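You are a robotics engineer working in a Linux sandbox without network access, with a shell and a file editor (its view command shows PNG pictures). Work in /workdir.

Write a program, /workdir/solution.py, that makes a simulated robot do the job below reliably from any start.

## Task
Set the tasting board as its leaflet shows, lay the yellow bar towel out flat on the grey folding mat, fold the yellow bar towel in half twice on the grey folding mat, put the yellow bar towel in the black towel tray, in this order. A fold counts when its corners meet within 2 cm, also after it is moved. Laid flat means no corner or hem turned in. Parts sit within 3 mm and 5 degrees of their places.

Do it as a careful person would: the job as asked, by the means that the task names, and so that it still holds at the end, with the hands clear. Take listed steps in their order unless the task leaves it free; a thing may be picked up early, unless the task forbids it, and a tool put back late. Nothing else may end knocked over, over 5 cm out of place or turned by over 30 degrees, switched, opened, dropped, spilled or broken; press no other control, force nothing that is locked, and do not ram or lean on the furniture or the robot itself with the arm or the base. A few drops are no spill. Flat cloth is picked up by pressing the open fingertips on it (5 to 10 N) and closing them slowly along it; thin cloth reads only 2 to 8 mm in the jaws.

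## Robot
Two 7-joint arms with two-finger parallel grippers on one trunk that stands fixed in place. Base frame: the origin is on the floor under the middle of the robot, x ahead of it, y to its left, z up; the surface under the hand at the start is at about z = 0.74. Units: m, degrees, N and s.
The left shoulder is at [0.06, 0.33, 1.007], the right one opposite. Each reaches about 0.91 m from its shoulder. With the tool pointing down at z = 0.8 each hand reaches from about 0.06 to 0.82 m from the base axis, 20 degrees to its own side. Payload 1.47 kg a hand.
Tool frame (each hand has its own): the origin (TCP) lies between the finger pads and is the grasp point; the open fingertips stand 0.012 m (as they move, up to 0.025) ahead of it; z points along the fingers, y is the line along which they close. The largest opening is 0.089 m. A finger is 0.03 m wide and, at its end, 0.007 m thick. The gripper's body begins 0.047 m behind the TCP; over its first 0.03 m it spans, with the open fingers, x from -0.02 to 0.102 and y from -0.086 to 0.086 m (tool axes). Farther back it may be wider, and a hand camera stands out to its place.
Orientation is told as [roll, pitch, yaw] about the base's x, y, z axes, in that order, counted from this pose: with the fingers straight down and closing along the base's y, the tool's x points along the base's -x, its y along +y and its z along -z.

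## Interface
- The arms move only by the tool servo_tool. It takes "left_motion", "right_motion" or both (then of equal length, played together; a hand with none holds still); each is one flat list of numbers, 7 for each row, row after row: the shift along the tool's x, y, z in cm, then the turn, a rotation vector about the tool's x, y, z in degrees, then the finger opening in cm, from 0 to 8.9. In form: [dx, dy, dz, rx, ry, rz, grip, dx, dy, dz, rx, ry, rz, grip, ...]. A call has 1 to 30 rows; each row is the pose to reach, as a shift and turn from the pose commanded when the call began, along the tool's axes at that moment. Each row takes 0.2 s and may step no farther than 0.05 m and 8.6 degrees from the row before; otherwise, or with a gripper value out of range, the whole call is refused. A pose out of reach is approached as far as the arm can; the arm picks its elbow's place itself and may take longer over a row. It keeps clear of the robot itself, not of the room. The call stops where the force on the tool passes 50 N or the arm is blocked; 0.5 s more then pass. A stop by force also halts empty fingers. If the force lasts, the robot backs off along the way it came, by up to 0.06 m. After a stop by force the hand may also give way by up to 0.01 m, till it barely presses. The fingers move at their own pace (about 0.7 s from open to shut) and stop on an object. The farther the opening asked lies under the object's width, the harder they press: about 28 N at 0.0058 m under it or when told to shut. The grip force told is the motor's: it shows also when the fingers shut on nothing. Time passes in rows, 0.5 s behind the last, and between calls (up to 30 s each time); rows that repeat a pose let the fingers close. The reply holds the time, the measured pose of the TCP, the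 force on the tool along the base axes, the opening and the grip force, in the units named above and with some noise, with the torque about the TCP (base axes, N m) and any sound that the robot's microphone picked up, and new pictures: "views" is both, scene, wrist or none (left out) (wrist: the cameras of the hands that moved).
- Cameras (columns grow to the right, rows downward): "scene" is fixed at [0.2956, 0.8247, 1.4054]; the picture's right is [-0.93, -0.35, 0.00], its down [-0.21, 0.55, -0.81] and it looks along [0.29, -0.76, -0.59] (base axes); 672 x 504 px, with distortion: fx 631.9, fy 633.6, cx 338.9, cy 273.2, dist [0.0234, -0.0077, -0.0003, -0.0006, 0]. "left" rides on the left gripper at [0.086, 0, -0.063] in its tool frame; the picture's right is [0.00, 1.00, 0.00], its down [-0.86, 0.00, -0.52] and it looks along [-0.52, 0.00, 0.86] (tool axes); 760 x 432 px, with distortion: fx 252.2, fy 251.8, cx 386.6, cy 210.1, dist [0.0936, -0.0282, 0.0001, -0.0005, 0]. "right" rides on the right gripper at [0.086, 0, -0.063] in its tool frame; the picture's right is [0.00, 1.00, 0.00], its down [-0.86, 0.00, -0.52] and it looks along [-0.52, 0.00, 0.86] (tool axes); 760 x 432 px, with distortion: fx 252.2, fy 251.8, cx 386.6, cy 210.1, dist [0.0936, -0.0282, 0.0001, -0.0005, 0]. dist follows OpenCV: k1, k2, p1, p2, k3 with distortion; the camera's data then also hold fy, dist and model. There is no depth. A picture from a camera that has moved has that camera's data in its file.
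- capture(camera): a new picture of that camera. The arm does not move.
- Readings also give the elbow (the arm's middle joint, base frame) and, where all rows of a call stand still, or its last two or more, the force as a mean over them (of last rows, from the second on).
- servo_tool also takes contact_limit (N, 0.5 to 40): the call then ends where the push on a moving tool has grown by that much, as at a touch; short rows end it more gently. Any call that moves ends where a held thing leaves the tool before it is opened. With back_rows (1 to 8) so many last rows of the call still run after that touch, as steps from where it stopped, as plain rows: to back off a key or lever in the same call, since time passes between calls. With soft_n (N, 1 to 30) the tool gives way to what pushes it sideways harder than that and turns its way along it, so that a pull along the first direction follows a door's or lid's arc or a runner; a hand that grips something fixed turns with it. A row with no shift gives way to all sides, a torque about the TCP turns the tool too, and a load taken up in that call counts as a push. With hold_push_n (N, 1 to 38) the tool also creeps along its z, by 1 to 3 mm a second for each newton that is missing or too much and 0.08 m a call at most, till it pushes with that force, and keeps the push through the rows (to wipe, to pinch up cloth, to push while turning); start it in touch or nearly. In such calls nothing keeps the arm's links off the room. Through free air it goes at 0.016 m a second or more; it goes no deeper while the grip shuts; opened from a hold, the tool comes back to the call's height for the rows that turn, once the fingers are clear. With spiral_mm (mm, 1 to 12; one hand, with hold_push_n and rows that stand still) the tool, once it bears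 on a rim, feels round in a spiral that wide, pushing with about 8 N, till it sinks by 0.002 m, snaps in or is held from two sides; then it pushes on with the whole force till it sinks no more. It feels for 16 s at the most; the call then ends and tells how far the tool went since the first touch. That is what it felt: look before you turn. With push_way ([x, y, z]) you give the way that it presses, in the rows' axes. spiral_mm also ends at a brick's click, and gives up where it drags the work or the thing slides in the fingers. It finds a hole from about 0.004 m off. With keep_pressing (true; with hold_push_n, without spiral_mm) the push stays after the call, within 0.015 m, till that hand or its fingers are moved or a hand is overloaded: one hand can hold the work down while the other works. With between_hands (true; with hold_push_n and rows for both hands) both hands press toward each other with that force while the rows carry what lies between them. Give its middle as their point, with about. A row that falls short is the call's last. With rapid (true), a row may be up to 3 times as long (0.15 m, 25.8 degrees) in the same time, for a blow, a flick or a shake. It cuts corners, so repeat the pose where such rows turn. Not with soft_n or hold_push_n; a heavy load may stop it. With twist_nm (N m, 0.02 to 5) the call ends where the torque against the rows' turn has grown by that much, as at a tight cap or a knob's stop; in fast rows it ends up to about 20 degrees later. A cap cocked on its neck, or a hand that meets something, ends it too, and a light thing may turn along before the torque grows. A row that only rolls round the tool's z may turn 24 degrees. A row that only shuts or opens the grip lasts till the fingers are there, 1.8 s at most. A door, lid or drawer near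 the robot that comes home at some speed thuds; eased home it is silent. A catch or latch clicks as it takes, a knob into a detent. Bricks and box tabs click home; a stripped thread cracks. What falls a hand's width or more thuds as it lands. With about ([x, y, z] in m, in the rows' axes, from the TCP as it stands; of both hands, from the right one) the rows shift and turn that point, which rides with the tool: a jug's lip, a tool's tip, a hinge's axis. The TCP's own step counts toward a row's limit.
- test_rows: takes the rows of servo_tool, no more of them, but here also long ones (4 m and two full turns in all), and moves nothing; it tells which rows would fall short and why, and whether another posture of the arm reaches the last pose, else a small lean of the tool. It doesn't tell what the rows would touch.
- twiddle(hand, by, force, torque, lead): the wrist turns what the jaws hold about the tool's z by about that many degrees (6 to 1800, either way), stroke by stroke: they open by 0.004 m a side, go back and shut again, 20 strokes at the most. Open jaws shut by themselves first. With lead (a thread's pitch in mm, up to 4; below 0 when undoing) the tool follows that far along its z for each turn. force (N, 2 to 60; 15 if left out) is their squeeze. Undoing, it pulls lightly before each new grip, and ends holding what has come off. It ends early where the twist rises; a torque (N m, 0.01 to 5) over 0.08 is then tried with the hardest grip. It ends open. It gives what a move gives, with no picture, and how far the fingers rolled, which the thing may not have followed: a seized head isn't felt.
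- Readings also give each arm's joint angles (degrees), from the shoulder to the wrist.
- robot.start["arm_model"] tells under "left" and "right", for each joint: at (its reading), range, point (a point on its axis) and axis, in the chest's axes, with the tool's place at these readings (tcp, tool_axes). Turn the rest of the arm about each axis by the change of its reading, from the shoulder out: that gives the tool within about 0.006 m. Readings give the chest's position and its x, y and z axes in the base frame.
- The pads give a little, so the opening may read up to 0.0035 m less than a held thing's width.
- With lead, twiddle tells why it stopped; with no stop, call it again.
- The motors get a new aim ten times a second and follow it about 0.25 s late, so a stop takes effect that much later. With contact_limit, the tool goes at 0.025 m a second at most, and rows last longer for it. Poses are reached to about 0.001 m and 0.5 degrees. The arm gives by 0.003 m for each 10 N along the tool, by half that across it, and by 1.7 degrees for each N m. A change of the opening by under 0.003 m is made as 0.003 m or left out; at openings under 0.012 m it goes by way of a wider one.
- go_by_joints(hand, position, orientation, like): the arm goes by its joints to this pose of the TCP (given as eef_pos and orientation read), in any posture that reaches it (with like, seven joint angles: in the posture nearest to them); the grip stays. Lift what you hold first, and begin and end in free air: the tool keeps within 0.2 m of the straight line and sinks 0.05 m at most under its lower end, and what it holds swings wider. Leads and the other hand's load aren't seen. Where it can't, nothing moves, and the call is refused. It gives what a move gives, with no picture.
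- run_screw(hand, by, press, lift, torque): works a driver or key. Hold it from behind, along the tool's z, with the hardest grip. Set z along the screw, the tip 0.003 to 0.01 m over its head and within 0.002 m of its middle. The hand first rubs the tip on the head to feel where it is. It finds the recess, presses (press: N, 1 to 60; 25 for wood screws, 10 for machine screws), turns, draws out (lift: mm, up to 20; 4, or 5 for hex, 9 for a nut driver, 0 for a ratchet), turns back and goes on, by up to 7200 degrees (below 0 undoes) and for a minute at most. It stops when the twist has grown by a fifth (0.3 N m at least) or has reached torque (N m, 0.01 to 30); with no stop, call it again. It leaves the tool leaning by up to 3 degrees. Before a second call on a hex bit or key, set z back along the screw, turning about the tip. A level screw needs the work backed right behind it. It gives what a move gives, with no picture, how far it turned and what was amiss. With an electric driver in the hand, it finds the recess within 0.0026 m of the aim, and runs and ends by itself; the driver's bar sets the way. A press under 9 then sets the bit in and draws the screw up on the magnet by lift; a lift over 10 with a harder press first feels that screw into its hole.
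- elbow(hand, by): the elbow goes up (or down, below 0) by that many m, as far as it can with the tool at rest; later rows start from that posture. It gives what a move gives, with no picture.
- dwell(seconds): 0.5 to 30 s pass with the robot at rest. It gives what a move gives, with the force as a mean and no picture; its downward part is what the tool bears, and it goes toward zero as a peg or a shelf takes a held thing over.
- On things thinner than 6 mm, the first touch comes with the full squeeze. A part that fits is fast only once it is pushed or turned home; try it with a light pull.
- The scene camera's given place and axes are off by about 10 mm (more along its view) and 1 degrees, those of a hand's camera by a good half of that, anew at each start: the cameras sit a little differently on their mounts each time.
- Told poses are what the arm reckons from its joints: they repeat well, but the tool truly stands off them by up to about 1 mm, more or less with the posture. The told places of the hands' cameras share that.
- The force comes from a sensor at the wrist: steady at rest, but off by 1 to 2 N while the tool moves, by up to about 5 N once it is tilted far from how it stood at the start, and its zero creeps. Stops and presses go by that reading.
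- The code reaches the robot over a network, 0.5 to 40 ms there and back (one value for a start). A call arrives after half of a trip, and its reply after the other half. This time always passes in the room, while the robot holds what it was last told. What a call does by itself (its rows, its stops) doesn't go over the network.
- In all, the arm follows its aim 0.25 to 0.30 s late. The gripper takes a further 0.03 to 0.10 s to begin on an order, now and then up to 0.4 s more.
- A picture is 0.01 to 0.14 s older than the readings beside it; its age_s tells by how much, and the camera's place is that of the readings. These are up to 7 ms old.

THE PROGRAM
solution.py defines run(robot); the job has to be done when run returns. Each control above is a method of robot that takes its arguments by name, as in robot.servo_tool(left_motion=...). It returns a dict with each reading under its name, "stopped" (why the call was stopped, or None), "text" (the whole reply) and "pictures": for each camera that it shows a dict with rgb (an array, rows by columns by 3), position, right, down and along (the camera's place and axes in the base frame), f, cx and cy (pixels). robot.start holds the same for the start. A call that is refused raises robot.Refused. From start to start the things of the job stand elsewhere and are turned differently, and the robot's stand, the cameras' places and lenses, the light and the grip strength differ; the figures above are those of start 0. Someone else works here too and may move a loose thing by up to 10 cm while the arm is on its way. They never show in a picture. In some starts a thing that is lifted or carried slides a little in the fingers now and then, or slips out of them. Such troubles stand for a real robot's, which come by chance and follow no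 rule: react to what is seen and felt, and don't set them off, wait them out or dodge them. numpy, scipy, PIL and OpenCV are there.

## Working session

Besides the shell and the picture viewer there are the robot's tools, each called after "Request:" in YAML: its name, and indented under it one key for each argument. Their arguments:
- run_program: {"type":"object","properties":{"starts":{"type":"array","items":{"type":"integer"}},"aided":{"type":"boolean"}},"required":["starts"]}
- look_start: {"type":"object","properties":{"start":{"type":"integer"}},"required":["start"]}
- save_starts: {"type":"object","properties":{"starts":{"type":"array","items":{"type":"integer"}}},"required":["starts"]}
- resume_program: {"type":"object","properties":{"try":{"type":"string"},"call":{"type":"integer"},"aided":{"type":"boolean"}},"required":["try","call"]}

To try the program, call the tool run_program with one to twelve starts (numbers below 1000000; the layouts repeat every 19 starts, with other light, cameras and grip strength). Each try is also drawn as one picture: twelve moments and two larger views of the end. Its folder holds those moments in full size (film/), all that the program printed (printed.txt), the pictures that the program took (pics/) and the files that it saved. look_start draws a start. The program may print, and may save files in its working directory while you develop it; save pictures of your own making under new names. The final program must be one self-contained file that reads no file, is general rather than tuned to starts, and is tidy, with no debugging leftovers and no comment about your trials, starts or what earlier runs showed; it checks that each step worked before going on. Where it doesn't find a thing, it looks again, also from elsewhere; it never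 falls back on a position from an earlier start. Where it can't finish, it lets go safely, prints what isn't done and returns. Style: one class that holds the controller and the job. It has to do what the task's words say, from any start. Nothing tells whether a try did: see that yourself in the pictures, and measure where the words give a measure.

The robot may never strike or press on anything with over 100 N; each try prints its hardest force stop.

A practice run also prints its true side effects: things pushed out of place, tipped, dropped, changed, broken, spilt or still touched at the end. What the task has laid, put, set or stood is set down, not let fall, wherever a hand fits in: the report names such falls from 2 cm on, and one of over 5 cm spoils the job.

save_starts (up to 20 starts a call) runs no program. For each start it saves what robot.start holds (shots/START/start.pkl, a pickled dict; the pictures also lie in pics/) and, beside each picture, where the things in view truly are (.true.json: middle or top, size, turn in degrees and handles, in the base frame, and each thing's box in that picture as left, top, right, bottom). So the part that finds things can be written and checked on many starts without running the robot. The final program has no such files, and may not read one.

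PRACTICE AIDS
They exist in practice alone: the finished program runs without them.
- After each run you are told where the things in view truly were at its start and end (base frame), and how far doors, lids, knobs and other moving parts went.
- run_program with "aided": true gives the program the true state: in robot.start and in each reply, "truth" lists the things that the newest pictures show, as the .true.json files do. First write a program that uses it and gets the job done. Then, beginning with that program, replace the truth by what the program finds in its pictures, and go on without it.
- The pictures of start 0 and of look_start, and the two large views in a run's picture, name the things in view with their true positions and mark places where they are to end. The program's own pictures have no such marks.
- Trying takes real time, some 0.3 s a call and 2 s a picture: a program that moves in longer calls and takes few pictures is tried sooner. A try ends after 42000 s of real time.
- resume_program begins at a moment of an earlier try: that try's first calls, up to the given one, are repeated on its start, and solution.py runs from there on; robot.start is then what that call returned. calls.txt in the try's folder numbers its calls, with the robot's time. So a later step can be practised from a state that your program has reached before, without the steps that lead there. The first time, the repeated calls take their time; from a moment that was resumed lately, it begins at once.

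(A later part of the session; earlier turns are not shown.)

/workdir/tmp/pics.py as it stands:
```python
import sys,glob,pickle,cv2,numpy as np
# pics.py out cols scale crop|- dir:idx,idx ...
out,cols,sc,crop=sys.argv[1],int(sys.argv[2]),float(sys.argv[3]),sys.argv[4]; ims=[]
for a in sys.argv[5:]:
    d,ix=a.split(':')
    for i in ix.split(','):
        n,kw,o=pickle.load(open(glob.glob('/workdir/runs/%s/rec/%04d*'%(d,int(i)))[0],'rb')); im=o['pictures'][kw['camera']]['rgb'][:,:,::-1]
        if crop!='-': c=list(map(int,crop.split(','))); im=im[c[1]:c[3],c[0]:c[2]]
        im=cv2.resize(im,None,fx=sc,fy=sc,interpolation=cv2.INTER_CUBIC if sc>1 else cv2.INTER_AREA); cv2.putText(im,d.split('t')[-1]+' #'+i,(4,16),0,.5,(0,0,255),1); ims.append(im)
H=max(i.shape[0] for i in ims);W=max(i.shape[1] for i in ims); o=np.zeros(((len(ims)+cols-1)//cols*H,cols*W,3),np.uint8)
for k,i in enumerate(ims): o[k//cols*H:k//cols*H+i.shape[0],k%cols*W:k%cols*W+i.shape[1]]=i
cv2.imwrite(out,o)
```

```bash
cd /workdir && d=$(ls -d runs/18* | tail -1); echo $d; grep -v " look " $d/log.txt | cut -c1-150; python tmp/pics.py tmp/a.png 3 0.8 - ${d#runs/}:$(grep " look " $d/log.txt | cut -d' ' -f1 | tr -d '#' | paste -sd,)
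```

```text
runs/181_start513
  t427 towed 89.224 5.7
#4 S towed [780 341 800] al [-1  2  9 -8] lat [-6 -2  2  4] z [76 69 53 42] max 36 w 5.7 54.9 F [ 0.  -0.1 -0.1] tray [0.72, 0.205]
#7 S open [781 354 746] al [ 10   6  -3 -12] lat [-1 -1 -5  8] z [8 9 3 5] max 23 w 50.4 54.9 F [ 0.  -0.1  0.3] tray [0.72, 0.205]
#10 S up [781 354 746] al [ 10   6  -3 -12] lat [-1 -1 -5  8] z [8 9 3 5] max 23 w 50.4 54.9 F [0.  0.  0.4] tray [0.72, 0.205]
size [194.612 146.342] shift [ -0.351 -69.786]
#21 S slid [785 313 750] al [ 3  0 -1 -1] lat [ 0  1 -4  2] z [14 13  6  5] max 10 w 60.0 88.8 F [0.  0.3 0.1] tray [0.72, 0.205]
size [214.9   144.375] shift [ -1.329 -11.793]
```

View /workdir/tmp/a.png

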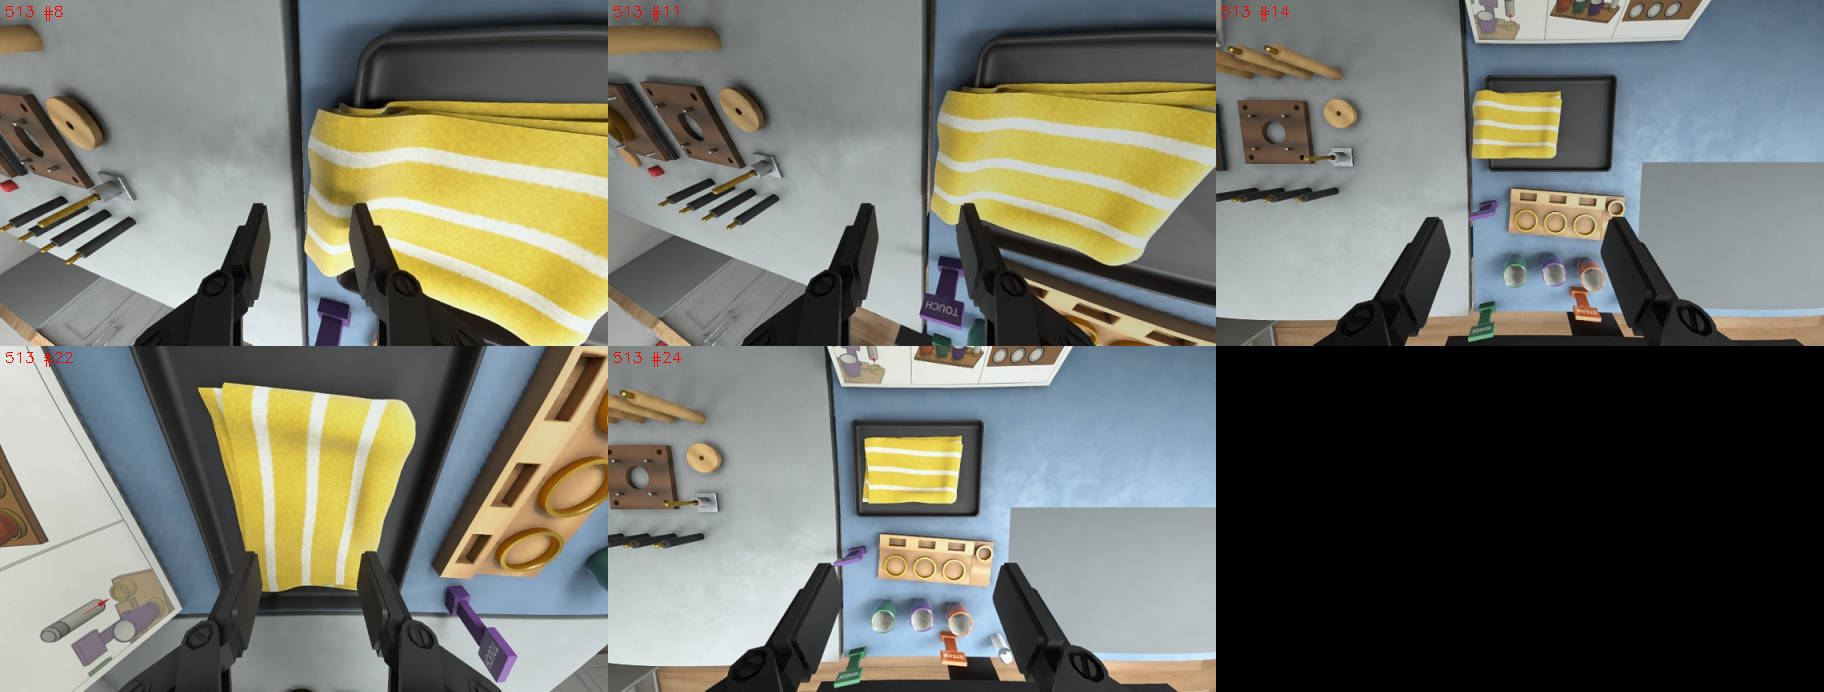

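```bash
cd /workdir && cat src/70_fold.py && cat dev/x.py && cat tmp/x.sh
```

```text
    # ------------------------------------------------------------------ folding and stowing

    def fold_lengthwise(self, chart):
        """Lift the towel's long middle line at both ends, and draw the hanging halves down together."""
        def station(hand, back, up):
            xy = FOLD_X + 0.01 + back, self.towel_place()[1] + SIDE[hand] * gap / 2
            return aim(xy, 0.766 + up, 90 * SIDE[hand])

        def holds():
            return {hand: (middles[hand] - 0.022 * side * unit(way), way - 90 + 90 * side)
                    for hand, side in SIDE.items()}

        corners = self.quad(chart)
        ends = {LEFT: corners[:2], RIGHT: corners[2:]}
        middles = {hand: (one['tip'] + other['tip']) / 2 for hand, (one, other) in ends.items()}
        way = heading(middles[LEFT] - middles[RIGHT])
        self.hover(holds(), OPEN)
        for hand in HANDS:
            close = self.see_close(hand)
            middles[hand] = np.mean([self.end(close, corner, BREADTH / 2) for corner in ends[hand]], 0)
        self.note('middles', middles)
        if self.gather(holds(), 0.05, 6) < 0.0016:
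            self.release(dict.fromkeys(HANDS))
            raise RuntimeError('the middle of the towel is missed')
        gap = norm(self.told[LEFT][:2] - self.told[RIGHT][:2])
        lifts = {hand: [self.shifted(hand, up=0.12), station(hand, 0.22, 0.146)] for hand in HANDS}
        self.sweep(lifts, pace=0.02, rest=3)
        slope = (0.21, 0.136), (0.11, 0.09), (0.025, 0.03), (0, 0.005)
        self.sweep({hand: [station(hand, *knot) for knot in slope] for hand in HANDS}, pace=0.02, rest=1)
        self.release(dict.fromkeys(HANDS), 0.03)

    def squared(self, chart, corner, reach=None):
        """A corner of the folded towel, made exact from its edges; reach is how much fold gives its heading.

        The hem's innermost point counts, since a part that rests on something seems to stand out.
        """
        fold = self.edge(chart, beside(corner, 0.05, 0, 0)[:2], corner['short'])
        turn = 0
        if reach:
            farther = self.edge(chart, beside(corner, reach, 0, 0)[:2], corner['short'])
            turn = wrap(heading(farther - fold) - corner['long'])
        long = corner['long'] + turn
        short = long + 90 * np.sign(wrap(corner['short'] - corner['long']))
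        hem = [self.edge(chart, beside(corner, 0, across, 0)[:2], long) for across in (0.03, 0.06, 0.09)]
        return {'tip': fold + max((hem - fold) @ unit(long)) * unit(long), 'long': long, 'short': short}

    def pinch_fold(self, corner):
        """Pinch the fold near a corner with the left hand. Returns the corner as it was found.

        One fingertip pins the cloth, and the other sweeps the fold up to it.
        """
        def fingers(width, up):
            return tipped(beside(corner, 0.017, 0.022 - width / 2, 0.0075 + up), yaw, -30 * unit(corner['long']), width)

        span = 0.034
        easy = easy_yaw(LEFT, corner['tip'])
        yaw = easy + wrap(corner['long'] + 180 - easy)
        for _ in range(3):
            if not self.travel({**REST, LEFT: fingers(span, 0.08)}, grip=span):
                raise RuntimeError('a hand does not reach the towel')
            corner = self.squared(self.see_close(LEFT, 0.004), corner)
            self.go(LEFT, fingers(span, 0.025))
            self.feel(LEFT, fingers(span, -0.02), 2)
            up = self.told[LEFT][2] - fingers(span, 0)[2]
            widths = span, span, *np.linspace(span, 0.013, 5), 0, 0, 0
            self.play({LEFT: [(fingers(width, up), width) for width in widths]}, hold_push_n=6)
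            self.go(LEFT, self.shifted(LEFT, up=0.008), rest=1)
            self.note('lifter', up * 1000, self.width(LEFT) * 1000)
            if self.width(LEFT) > 0.0013:
                return corner
            self.play({LEFT: [(fingers(width, up), width) for width in widths[:1:-1]]})
            self.go(LEFT, self.shifted(LEFT, up=0.06), pace=0.02)
        raise RuntimeError('the fold of the towel is missed')

    def clasp(self, corner):
        """Comb the hems that hang beside the left hand together, and take them with the right one, if it can."""
        def fingers(depth, up):
            return clasping(beside(corner, 0.025, 0.06, up) + depth * inward, inward, vec(0, 0, 1), 35)

        inward = vec(*unit(corner['long'] + wrap(corner['short'] - corner['long']) / 3), 0)
        self.travel({RIGHT: fingers(-0.04, 0.165)}, grip=0.06)
        self.reading = self.robot.elbow(hand=RIGHT, by=0.3)
        for depth in (0.013, 0.022):
            self.go(RIGHT, fingers(-0.04, 0.125), rest=2)
            self.go(RIGHT, fingers(depth + 0.003, 0.125), pace=0.012, rest=2)
            widths = 0.05, 0.04, 0.035, 0.03, 0.026, 0.023, 0.02, 0.02
            comb = np.linspace((depth + 0.003, 0.125), (depth, 0.095), len(widths))
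            self.play({RIGHT: [(fingers(*point), width) for point, width in zip(comb, widths)]})
            self.work_fingers({RIGHT: None}, (0.02, 0.013, 0, 0, 0))
            self.note('clasp', self.width(RIGHT) * 1000)
            if self.width(RIGHT) > 0.002:
                return True
            self.go(RIGHT, grip=0.06, rest=3)
        self.travel({RIGHT: fingers(-0.06, 0.165)}, clear=0)
        return False

    def take_end(self, corner):
        """Raise an end of the halved towel by its fold, and pass it to the right hand. Returns its open corner."""
        corner = self.pinch_fold(corner)
        back, pinched = unit(corner['long']), self.shifted(LEFT)
        way = [tipped(beside(corner, *point), pinched[3], -lean * back)
               for *point, lean in ((0.04, 0.045, 0.06, 30), (0.055, 0.06, 0.155, 40))]
        if not self.sweep({LEFT: way}, pace=0.012, rest=2):
            raise RuntimeError('the towel has slipped out')
        if not self.clasp(corner):
            self.go(LEFT, way[0], pinched, pace=0.012)
            self.release({LEFT: corner['short'] + 180}, 0.034)
            raise RuntimeError('the hems of the towel are missed')
        self.work_fingers({LEFT: None}, (0, 0.013, 0.025, 0.03))
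        self.go(LEFT, self.shifted(LEFT, 0.02 * back, 0.025), self.shifted(LEFT, 0.09 * back, 0.1), pace=0.02)
        self.travel({LEFT: REST[LEFT]})
        return opposite(corner)

    def overhang(self):
        """How far the hanging hems reach into the right hand's fingers, as the left hand sees it from the side."""
        def hem(*places):
            points = [[(sin * depth - cos * aside, 0, tip_length(0) - cos * depth - sin * aside) for depth in depths]
                      for aside in np.linspace(*places, 8)]
            tint = yellowness(*cv2.split(self.sample(view['image'], self.project(view, carry(tool, points))))).max(0)
            return depths[np.argmin(tint > 0.6 * tint[0])]

        self.travel({LEFT: aim(self.told[RIGHT][:2] + (-0.02, 0.21), 0.93, 180, (20, -62))})
        view, tool = self.look(LEFT), self.tool(RIGHT)
        (cos, sin), depths = unit(SLANT), np.arange(-0.012, 0.04, 0.0005)
        hems = hem(0.036, 0.052), hem(-0.03, -0.014)
        self.note('overhang', vec(*hems) * 1000)
        return np.mean(hems) if min(hems) > -0.008 else OVERHANG

    def lay_end(self, corner):
        """Draw the hanging hems down till their open corner lies on the given one, and stroke them over flat.

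        The hand is twisted, since the stiff folded edge takes up more cloth in the bend. It passes on the
        open side, so that a curled corner unrolls as it meets the lower half.
        """
        slope = ((0.19, 0.065, 0.18, -15, 22), (0.13, 0.065, 0.13, -15, 22),
                 (0.086, 0.058, 0.08, 7.5, 17), (0.041, 0.046, 0.048, 25, 10))
        self.sweep({RIGHT: [hanging(corner, *knot) for knot in slope]}, pace=0.015, rest=2)
        down = hanging(corner, 0.035, 0.057, 0.02, 30, 7)
        if not self.sweep({RIGHT: [down]}, pace=0.008, rest=2):
            raise RuntimeError('the towel has slipped out')
        out, way = vec(*-unit(corner['long']), 0), matrix(down)[:3, 1]
        way *= np.sign(way @ out)
        stroke = (0, 0), (0.013, 0.01), (0.02, 0.02), (0.02, 0.03), (0.02, 0.04), (0.02, 0.05)
        self.play({RIGHT: [(down + (*out * shift - way * width / 2, 0, 0, 0), width) for width, shift in stroke]})
        self.go(RIGHT, self.shifted(RIGHT, 0.02 * out[:2], 0.08), pace=0.015)
        self.go(RIGHT, self.shifted(RIGHT, up=0.1))
        self.untangle(RIGHT, -180)

    def fold_across(self, chart):
        """Take the right end of the halved towel, draw the left one clear of the board, and lay them together."""
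        _, goal, _, corner = self.quad(chart)
        corner = self.take_end(self.squared(chart, corner, 0.3))
        draw = max(goal['tip'][1] - min(self.board_end() - 0.14, self.mat[1, 3] + 0.08), 0.03)
        way = [hanging(corner, along, BREADTH / 4, up, swing)
               for along, up, swing in ((0.05, 0.12, 30), (0.02, 0.16, 15), (0.155 - draw, 0.19, 15))]
        if not self.sweep({RIGHT: way}, pace=0.015, rest=2):
            raise RuntimeError('the towel has slipped out')
        near = goal['tip'] - draw * unit(corner['long'])
        self.travel({LEFT: aim(near + (-0.1, 0), 0.93, 180, (25, 0))}, grip=OPEN)
        close = self.see_close(LEFT, 0.008)
        goal = {**goal, 'tip': self.tip(close, near, diagonal(goal), 0.07)}
        hem = [self.edge(close, beside(goal, 0, across, 0)[:2], goal['long']) for across in (0.02, 0.11)]
        short = heading(hem[1] - hem[0])
        self.note('goal', goal['tip'] * 1000, short)
        back = 0.002 + 0.8 * (self.overhang() - OVERHANG)
        goal = {'tip': beside(goal, back, 0.002, 0)[:2], 'long': corner['long'] + 180, 'short': short}
        self.travel({LEFT: REST[LEFT]})
        self.lay_end(goal)

    def take_hems(self, hem, way):
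        """Pin the folded towel with one left fingertip, and sweep its four hems up to it with the other.

        The hand is rolled so that the sweeping fingertip stays on the table while the other presses on the cloth.
        It rises a little before it shuts, since the pinned cloth would wedge the fingers apart.
        """
        def fingers(width, up):
            width = max(width, 0.005)
            thick = np.interp(width, (0.005, 0.013, 0.03), (0.004, 0.0045, 0.0038))
            roll = np.degrees(np.arcsin(thick / (width + 0.007)))
            ahead, down = width / 2 * unit(roll)
            point = vec(*hem + (ahead - NIP) * unit(way), TABLE + thick + up - down)
            return tipped(point, way + 90, stretching(LEFT, hem) - roll * unit(way), width)

        span = NIP + 0.01
        if not self.travel({**REST, LEFT: fingers(span, 0.08)}, grip=span):
            raise RuntimeError('a hand does not reach the towel')
        hem = self.edge(self.see_close(LEFT, 0.008), hem, way + 180)
        self.go(LEFT, fingers(span, 0.025))
        self.feel(LEFT, fingers(span, -0.02), 2)
        up = self.told[LEFT][2] - fingers(span, 0)[2]
        widths = span, span, *np.linspace(span, 0.013, 10), 0.013
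        self.play({LEFT: [(fingers(width, up), width) for width in widths]}, hold_push_n=10)
        for up in (0.007, 0.011, 0.015):
            self.play({LEFT: [(fingers(width, up), width) for width in (0.013, 0.013, 0.013, 0, 0, 0)]})
            self.note('nip', self.width(LEFT) * 1000)
            if self.width(LEFT) < 0.0078:
                break
        self.go(LEFT, self.shifted(LEFT, 0.01 * unit(way), 0.03 - up), pace=0.006, rest=1)
        self.note('hems', hem * 1000, way, up * 1000, self.width(LEFT) * 1000)
        if not 0.003 < self.width(LEFT) < 0.0095:
            self.set_hems(way)
            raise RuntimeError('the layers of the towel are not caught cleanly')

    def set_hems(self, way):
        """Let the held hems sink forward, and draw the towel back with the rear fingertip, so that they unroll."""
        def fingers(width, up, back=0):
            lean = np.interp(width, (0.013, 0.05), (-5, 20))
            point = vec(*rear + (width / 2 - back) * unit(way), TABLE + up + width / 2 * unit(lean)[1])
            return tipped(point, self.told[LEFT][3], stretching(LEFT, rear) + lean * unit(way), width)

        tool = matrix(self.told[LEFT])
        rear = (tool[:3, 3] + tool[:3, 2] * tip_length(0))[:2]
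        self.go(LEFT, fingers(0, 0.02), pace=0.01)
        self.play({LEFT: [(fingers(width, 0.02), width) for width in (0, *np.linspace(0.013, 0.05, 5), 0.05)]})
        self.feel(LEFT, fingers(0.05, 0), 2)
        up = self.told[LEFT][2] - fingers(0.05, 0)[2]
        self.note('set', up * 1000)
        self.play(self.steps({LEFT: [fingers(0.05, up, 0.015)]}, pace=0.004), hold_push_n=3)
        self.go(LEFT, self.shifted(LEFT, up=0.08), pace=0.02)

    def tow(self, way, knots):
        """Draw the folded towel by its hems through (x, y, height) knots. Returns its heading then.

        It stays flat, since its halves would slide apart if they hung. The hand turns as the towel trails it,
        and leans so that the hems do not flop back.
        """
        tool = matrix(self.told[LEFT])
        knots = np.array([tool[:3, 3] + tool[:3, 2] * tip_length(0) - (0, 0, TABLE), *knots])
        marks = np.r_[0, np.cumsum(norm(np.diff(knots, axis=0), axis=1))]
        tail, poses = knots[0, :2] - TRAIL * unit(way), []
        for mark in np.linspace(0, marks[-1], int(marks[-1] / 0.005) + 2)[1:]:
            *xy, up = (np.interp(mark, marks, values) for values in knots.T)
            way += wrap(heading(xy - tail) - way)
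            tail = xy - TRAIL * unit(way)
            lean = stretching(LEFT, xy + 0.06 * unit(way)) - 16 * unit(way)
            poses.append(tipped(vec(*xy, TABLE + up), way + 90, lean))
        self.sweep({LEFT: poses}, pace=0.012, rest=2)
        self.note('towed', way, self.width(LEFT) * 1000)
        return way

    def stow(self, chart):
        """Draw the folded towel round behind the board and over the rim into the tray. False if it comes undone."""
        way = 90
        for tries in itertools.count():
            middle, size, turn = cv2.minAreaRect(chart['rim'].astype(np.float32))
            self.note('in tray', 'size', np.sort(size) * 1000, chart['area'] * 1e4)
            if min(size) > BREADTH / 2 + 0.033 or not -0.017 < max(size) - LENGTH / 2 < 0.027:
                return False
            self.find_tray()
            if max(clearance(self.tray, TRAY_HALF, place) for place in chart['rim']) < 0:
                return True
            if tries == 5:
                raise RuntimeError('the towel is not in the tray')
            way += wrap(turn + 90 * (size[1] > size[0]) - way, 180)
            hem = middle + max(size) / 2 * unit(way)
            try:
                if self.tray[1, 3] - middle[1] < 0.04:
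                    self.slide(LEFT, vec(*middle), self.tray[:2, 3] - middle, 4)
                else:
                    self.take_hems(hem, way)
                    way = self.tow(way, self.course(hem - NIP * unit(way)))
< truncated lines 264-276 >
...t in lane[:-1] if knot[1] > start[1] + 0.03] + lane[-1:]
        if start[0] < lane[0][0] - 0.08:
            ahead.insert(0, (lane[0][0] - 0.07, min(start[1] + 0.03, self.board_end() - 0.12), 0.02))
        return ahead

    # ------------------------------------------------------------------ the job

    def fold(self, step, chart, before, after):
        """Fold the towel from one size to another. Returns its chart then, or None if it has to be laid out anew.

        Halves that do not meet make the outline wider by half as much.
        """
        for _ in range(3):
            try:
                step(chart)
            except RuntimeError as error:
                self.note('mishap', error)
                self.let_go()
            chart = self.see_towel(vec(FOLD_X + 0.07, self.towel_place()[1]), 0.01 if after[1] < LENGTH else 0.006)
            misfit = self.misfit(chart, *after)
            self.note('FOLD', misfit * 1000)
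            halved = np.r_[np.tile(np.less(after, before), 2), True]
            if misfit.min() > -0.013 and (misfit < np.where(halved, 0.012, 0.021)).all():
                return chart
            if abs(self.misfit(chart, *before)).max() > 0.03:
                break
        return None

    def put_towel_away(self):
        """Lay the towel out, fold it twice and stow it; from the beginning again if a fold does not hold."""
        sizes = (BREADTH, LENGTH), (BREADTH / 2, LENGTH), (BREADTH / 2, LENGTH / 2)
        for _ in range(3):
            self.undone = STEPS[1:]
            chart = self.lay_out()
            self.undone = STEPS[2:]
            chart = self.fold(self.fold_lengthwise, chart, *sizes[:2])
            chart = chart and self.fold(self.fold_across, chart, *sizes[1:])
            if chart:
                self.undone = STEPS[3:]
                if self.stow(chart):
                    return
        self.undone = STEPS[2:]
        raise RuntimeError('the corners of the towel do not meet')

    def run(self):
        try:
            self.travel({RIGHT: REST[RIGHT]})
            self.set_board()
            self.undone = STEPS[1:]
            self.make_room()
            self.find_tray()
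            self.calibrate_right()
            self.put_towel_away()
            self.undone = STEPS[:1]
            self.set_board()    # Checks the board again, and puts back what has left its place.
            self.travel(REST)
        except (RuntimeError, self.robot.Refused) as error:
            print(f'Not done: {", ".join(self.undone)} ({error}).')
            with contextlib.suppress(RuntimeError, self.robot.Refused):
                self.let_go()
# helpers for aided experiments
KNOWN={}
def T(tag='',cam='scene'):
    out=j.robot.r.capture(camera=cam); j.robot.save('capture',{'camera':cam},out)
    for t in out['truth']: KNOWN[t['name']]=t
    t=KNOWN['yellow bar towel']; c=np.array(t['own_corners'])
    d=[norm(c[a]-c[b]) for a,b in ((0,1),(3,2),(0,3),(1,2),(0,2),(1,3))]
    log('#%d %s'%(j.robot.n-1,tag),str(np.round(c*1000).astype(int).tolist()).replace(' ',''),'top',int(t['top_z']*1000),'open',t['lies_open'],'d',*[int(x*1000) for x in d],'w %.1f %.1f'%(j.width(LEFT)*1000,j.width(RIGHT)*1000))
    return c
import glob,os
def pick(first,options):
    "the option for this run, by the number of run folders"
    n=max(int(os.path.basename(d)[:3]) for d in glob.glob('/workdir/runs/[0-9]*'))
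    if not os.path.basename(os.getcwd()).startswith('%03d'%n): n+=1
    P=options[(n-first)%len(options)]; log('P',n,P); return P
import pickle
def restore(run,idx):
    "take over what the job knew at a capture of an earlier try"
    j.__dict__.update(pickle.load(open('/workdir/runs/%s/rec/state_%04d.pkl'%(run,idx),'rb')))
START=int(os.getcwd().split('start')[-1]) if 'start' in os.getcwd() else 0
def quick():
    "to the flat towel, without setting the board"
    j.travel({RIGHT: REST[RIGHT]}); j.survey([]); Job.set_board=lambda s:s.survey([]); j.make_room(); j.find_tray(); j.calibrate_right()

def S(tag,way):
    "top half's offset from the bottom half, along and to the left of a heading; and within halves"
    out=j.robot.r.capture(camera='scene'); j.robot.save('capture',{'camera':'scene'},out)
    for t in out['truth']: KNOWN[t['name']]=t
    c=np.array(KNOWN['yellow bar towel']['own_corners']); m=c.mean(0); R=np.c_[unit(way),unit(way+90)]
    r=(c-m)[:,:2]@R*1000
    tr=KNOWN.get('black towel tray',{}).get('centre',[0,0])
    log('#%d S %s'%(j.robot.n-1,tag),np.round(m*1000).astype(int),'al',np.round(r[:,0]).astype(int),'lat',np.round(r[:,1]).astype(int),'z',np.round((c[:,2]-TABLE)*1000).astype(int),'max',int(norm(c[:,None]-c,axis=2).max()*1000),'w %.1f %.1f'%(j.width(LEFT)*1000,j.width(RIGHT)*1000),'F',np.round(j.reading['left_force'],1),'tray',tr[:2])
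    return r
def Z(tag):
    out=j.robot.r.capture(camera='scene'); j.robot.save('capture',{'camera':'scene'},out)
    c=np.array([t for t in out['truth'] if 'own_corners' in t and 'towel' in t['name']][0]['own_corners'])
    log('#%d Z %s'%(j.robot.n-1,tag),str(np.round((c-(0,0,TABLE))*1000).astype(int).tolist()).replace(' ',''),'d',*[int(norm(c[a]-c[b])*1000) for a,b in ((0,1),(3,2),(0,3),(1,2),(0,2),(1,3))])
    return c
def logged_tow():
    tow=Job.tow
    def towing(s,way,knots):
        plain=Job.sweep
        def sweep(s,ways,**kw):
            (hand,poses),=ways.items()
            for k in range(0,len(poses),20):
                ok=plain(s,{hand:poses[k:k+20]},**{**kw,'rest':1}); S('tow',90)
            return ok
        Job.sweep=sweep
        try: return tow(s,way,knots)
        finally: Job.sweep=plain
    Job.tow=towing
def hemof(chart):
    middle,size,turn=cv2.minAreaRect(chart['rim'].astype(np.float32)); way=90+wrap(turn+90*(size[1]>size[0])-90,180)
    return middle+max(size)/2*unit(way),way
def second():
    chart=j.see_towel(vec(FOLD_X + 0.07, j.towel_place()[1]),.006)
    chart=j.fold(j.fold_across,chart,(BREADTH/2,LENGTH),(BREADTH/2,LENGTH/2)); S('folded',90); return chart
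def filmed(hand=LEFT):
    "a wrist picture after each call"
    plain=Job.play
    def play(s,steps,**kw):
        ok=plain(s,steps,**kw); keep=s.reading; s.look(hand); s.reading=keep; log('   w %.1f F'%(s.width(LEFT)*1000),np.round(s.reading['left_force'],1),'tq',np.round(s.reading['left_ft_torque'],2)); return ok
    Job.play=play
    return lambda: setattr(Job,'play',plain)
def cycle(nip=.06,off=0,roll2=19.5,rise=.007,height=.02,lean0=-5,drag=.015,force=10,thin=0,pull=.03):
    self=j; hem,way=hemof(j.chart(j.look_down(LEFT,vec(FOLD_X + 0.07, j.towel_place()[1]+.03),1.0),.01))
    def fingers(width, up, roll=None):
        width = max(width, 0.005)
        thick = np.interp(width, (0.005, 0.013, 0.03), (0.004, 0.0045, 0.0038))-thin
        if roll: thick=(width+.007)*unit(roll)[1]
        roll = np.degrees(np.arcsin(thick / (width + 0.007)))
        ahead, down = width / 2 * unit(roll)
        point = vec(*hem + (ahead - nip) * unit(way)+off*unit(way-90), TABLE + thick + up - down)
        return tipped(point, way + 90, stretching(LEFT, hem) - roll * unit(way), width)
    span = nip + 0.01
    self.travel({LEFT: fingers(span, 0.08)}, grip=span)
    hem = self.edge(self.see_close(LEFT, 0.008), hem, way + 180)
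    self.go(LEFT, fingers(span, 0.025))
    self.feel(LEFT, fingers(span, -0.02), 2)
    up = self.told[LEFT][2] - fingers(span, 0)[2]
    self.play({LEFT: [(fingers(width, up), width) for width in (span, span, *np.linspace(span, .013, 10),.013)]}, hold_push_n=force)
    if roll2>20: self.go(LEFT,fingers(.013,rise,roll2),rest=1)
    self.play({LEFT: [(fingers(width, rise,roll2), width) for width in (.013, .013, 0, 0, 0)]}); w=j.width(LEFT)
    tool = matrix(self.told[LEFT]); rear = (tool[:3, 3] + tool[:3, 2] * tip_length(0))[:2]+pull*unit(way)
    self.go(LEFT, tipped(vec(*rear,TABLE+.03),way+90,-16*unit(way)), pace=0.008, rest=1)
    def f(width, up, back=0):
        lean = np.interp(width, (0.013, 0.05), (lean0, 20))
        point = vec(*rear + (width / 2 - back) * unit(way), TABLE + up + width / 2 * unit(lean)[1])
        return tipped(point, self.told[LEFT][3], stretching(LEFT, rear) + lean * unit(way), width)
    self.go(LEFT, f(0, height), pace=0.01)
    self.play({LEFT: [(f(width, height), width) for width in (0, *np.linspace(0.013, 0.05, 7), 0.05)]})
    self.feel(LEFT, f(0.05, -.005), 2)
    up = self.told[LEFT][2] - f(0.05, 0)[2]
    self.play(self.steps({LEFT: [f(0.05, up, drag)]}, pace=0.004), hold_push_n=3)
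    self.go(LEFT, self.shifted(LEFT, up=0.08), pace=0.02); S('w%.1f'%(w*1000),90)
FOLDED={466:307,473:305,463:290,465:324,462:294,457:322,461:326,464:329,469:304,451:302}
def stow_test(film=True):
    restore('148_start%d'%START,FOLDED[START])
    chart=j.see_towel(vec(FOLD_X + 0.07, j.towel_place()[1]),.01); hem,way=hemof(chart); S('before',90)
    stop=filmed() if film else lambda:0
    j.take_hems(hem,way); S('nip',90)
    way=j.tow(way,j.course(hem-NIP*unit(way))); S('towed',90); j.set_hems(way); stop(); S('end',90); j.look(LEFT)
def side(tip):
    j.travel({LEFT:aim(tip+(-.04,.04),.81,270,(0,-30))},clear=.86,grip=OPEN); j.look(LEFT)
def pat(tip,inward,depth=.012,force=5,secs=0,to=None):
    yaw=easy_yaw(LEFT,tip)+wrap(inward+90-easy_yaw(LEFT,tip),180)
    def f(d,up): xy=tip+d*unit(inward); return tipped(vec(*xy,TABLE+.004+up),yaw,stretching(LEFT,xy),0)
    j.travel({LEFT:f(depth,.06)},grip=0,clear=.86); j.go(LEFT,f(depth,.03),pace=.02); j.feel(LEFT,f(depth,-.01),2); up=j.told[LEFT][2]-f(depth,0)[2]
    if secs: j.play({LEFT:[(j.told[LEFT],0)]*int(secs*5)},hold_push_n=force)
    if to is not None: j.play(j.steps({LEFT:[f(to,up+.002)]},pace=.005))
    j.go(LEFT,j.shifted(LEFT,up=.07),pace=.02); S('pat %s %s %s up %.1f'%(depth,force,to,up*1000),90)
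def creep(along,across,shift,secs,force):
    chart=j.see_towel(j.tray[:2,3],.012); c=j.quad(chart)[1]; p=beside(c,along,across,0)[:2]
    def f(d,up): xy=p+d*unit(c['long']); return tipped(vec(*xy,TABLE+.004+up),180,stretching(LEFT,xy),0)
    j.travel({LEFT:f(0,.06)},grip=0,clear=.86); j.go(LEFT,f(0,.03),pace=.02); j.feel(LEFT,f(0,-.01),2); up=j.told[LEFT][2]-f(0,0)[2]; S('touch',90)
    for a,b in ((0,.5),(.5,1)):
        j.play({LEFT:[(f(d*shift,up),0) for d in np.linspace(a,b,int(secs*2.5)+1)[1:]]},hold_push_n=force); S('crept',90)
    j.go(LEFT,j.shifted(LEFT,up=.07),pace=.02); S('creep %s up %.1f'%((along,across,shift,secs,force),up*1000),90)
def D(tag):
    out=j.robot.r.capture(camera='scene'); j.robot.save('capture',{'camera':'scene'},out)
    t=[t for t in out['truth'] if 'own_corners' in t and 'towel' in t['name']]
    if t: log('#%d D'%(j.robot.n-1),tag,np.round(np.array(t[0]['own_corners'])*1000).astype(int).tolist(),'top',int(t[0]['top_z']*1000),'hand',np.round(j.pose(LEFT)[:3]*1000))
def blunt(tag=''):
    chart=j.see_towel(j.towel_place()); q=j.quad(chart)
    log('BLUNT',tag,vec(*[c['blunt'] for c in q])*1000,j.misfit(chart,BREADTH,LENGTH)*1000,'tip',q[0]['tip']); return chart,q
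def roll(corner,start=.02,dist=.06,force=3,back=True):
    inward=diagonal(corner); hand=LEFT
    yaw=easy_yaw(hand,corner['tip'])+wrap(inward+90-easy_yaw(hand,corner['tip']),180)
    f=lambda depth,up: tipped(vec(*corner['tip']+depth*unit(inward),TABLE+up),yaw,(0,0))
    j.travel({**REST,hand:f(start-.02,.06)},grip=0); j.go(hand,f(start-.02,.02),pace=.02); j.feel(hand,f(start,-.008),2)
    up=j.told[hand][2]-f(0,0)[2]; D('down')
    j.play(j.steps({hand:[f(start+dist,up)]},pace=.005),hold_push_n=force); D('rolled'); j.look(LEFT)
    if back: j.play(j.steps({hand:[f(start-.005,up)]},pace=.005),hold_push_n=force); D('back')
    j.go(hand,j.shifted(hand,up=.06),pace=.02)
def free(corner,across=True,extra=.025,lift=.05,span=.034,inw=.03):
    inward=diagonal(corner); hand=LEFT; u=unit(inward)
    easy=easy_yaw(hand,corner['tip']); yaw=easy+wrap(inward+(0 if across else 90)-easy,180)
    spot={hand:(corner['tip']+(corner['blunt']+extra)*u,yaw)}
    j.clear_way(hand); j.hover(spot,span); j.gather(spot,span,5); D('pinched')
    p=j.shifted(hand)
    j.go(hand,j.shifted(hand,.01*u,lift),pace=.012,rest=3); D('lifted'); j.look(LEFT)
    j.go(hand,p+(*inw*u,0,0,0,0),pace=.008,rest=1); D('lowered'); j.look(LEFT)
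    j.go(hand,p,pace=.006,rest=1); D('back')
    j.release({hand:None if across else inward+180},span); D('released')
def holding(run,idx,yaws):
    restore(run,idx)
    for h in HANDS: j.told[h]=unmatrix(j.tool(h),yaws[h]); j.grip[h]=0
def rel(mode,up=0,lean=0,span=.04):
    out={h:135*SIDE[h] for h in HANDS}
    if mode=='high':
        j.move({h:[j.shifted(h,up=up)] for h in HANDS},pace=.01,rest=1); j.release(out)
    if mode=='lean':
        def f(h,w):
            return tipped(P0[h]+w/2*vec(*unit(out[h])*unit(lean)[0],unit(lean)[1]),j.told[h][3],lean*unit(out[h]),w)
        P0={h:j.told[h][:3]-(0,0,tip_length(0)-up) for h in HANDS}
        j.move({h:[f(h,0)] for h in HANDS},rest=1)
        j.play({h:[(f(h,w),w) for w in (0,.013,.025,.04,.05,.05,.05)] for h in HANDS}); D('open')
        j.move({h:[j.shifted(h,up=.08)] for h in HANDS},pace=.02)
    if mode=='drag':
        for h in HANDS: j.feel(h,j.shifted(h,up=-.02),2)
        j.work_fingers({h:out[h]+180 for h in HANDS},(0,0,*np.linspace(.013,span,5),span),hold_push_n=3); D('open')
        j.play(j.steps({h:[j.shifted(h,(span-.005)*unit(out[h]))] for h in HANDS},pace=.005),hold_push_n=3); D('back')
        j.move({h:[j.shifted(h,up=.08)] for h in HANDS},pace=.02)
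    D('released')
def rim_set(hem,way,mark=.125,height=.042,film=True):
    knots=j.course(hem-NIP*unit(way))[:-2]; along=unit(90+wrap(heading(j.tray[:2,1])-90,180))
    knots+=[(*j.tray[:2,3]+(.005,0)+m*along,u) for m,u in ((-.02,.045),(mark,height))]
    way=j.tow(way,knots); S('towed',90)
    def f(width, up):
        lean = np.interp(width, (0.013, 0.05), (-5, 20))
        point = vec(*rear + width / 2 * unit(way), TABLE + up + width / 2 * unit(lean)[1])
        return tipped(point, j.told[LEFT][3], stretching(LEFT, rear) + lean * unit(way), width)
    tool = matrix(j.told[LEFT]); rear = (tool[:3, 3] + tool[:3, 2] * tip_length(0))[:2]
    j.go(LEFT,f(0,height),pace=.01)
    j.play({LEFT: [(f(width, height), width) for width in (0, *np.linspace(0.013, 0.05, 5), 0.05)]}); S('open',90); j.look(LEFT)
    j.go(LEFT,j.shifted(LEFT,up=.06),pace=.02); S('up',90); j.look(LEFT)
    chart=j.see_towel(j.tray[:2,3]+(0,.05),.012); middle,size,turn=cv2.minAreaRect(chart['rim'].astype(np.float32)); log('size',vec(*size)*1000,'shift',(j.tray[:2,3]-middle)*1000)
    j.slide(LEFT,vec(*middle),j.tray[:2,3]-middle,4); S('slid',90); j.look(LEFT)
    chart=j.see_towel(j.tray[:2,3],.012); middle,size,turn=cv2.minAreaRect(chart['rim'].astype(np.float32)); log('size',vec(*size)*1000,'shift',(j.tray[:2,3]-middle)*1000)
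# x.sh < trial text : makes solution.py
cd /workdir; { printf "import sys; sys.path.insert(0,'/workdir/dev')\nimport dbg  # %s\nTEXT=r'''\n" "$(cat src/*.py dev/x.py | md5sum | cut -c1-8)"; cat; printf "'''\ndef run(robot): dbg.trial(robot,TEXT)\n"; } > solution.py
```

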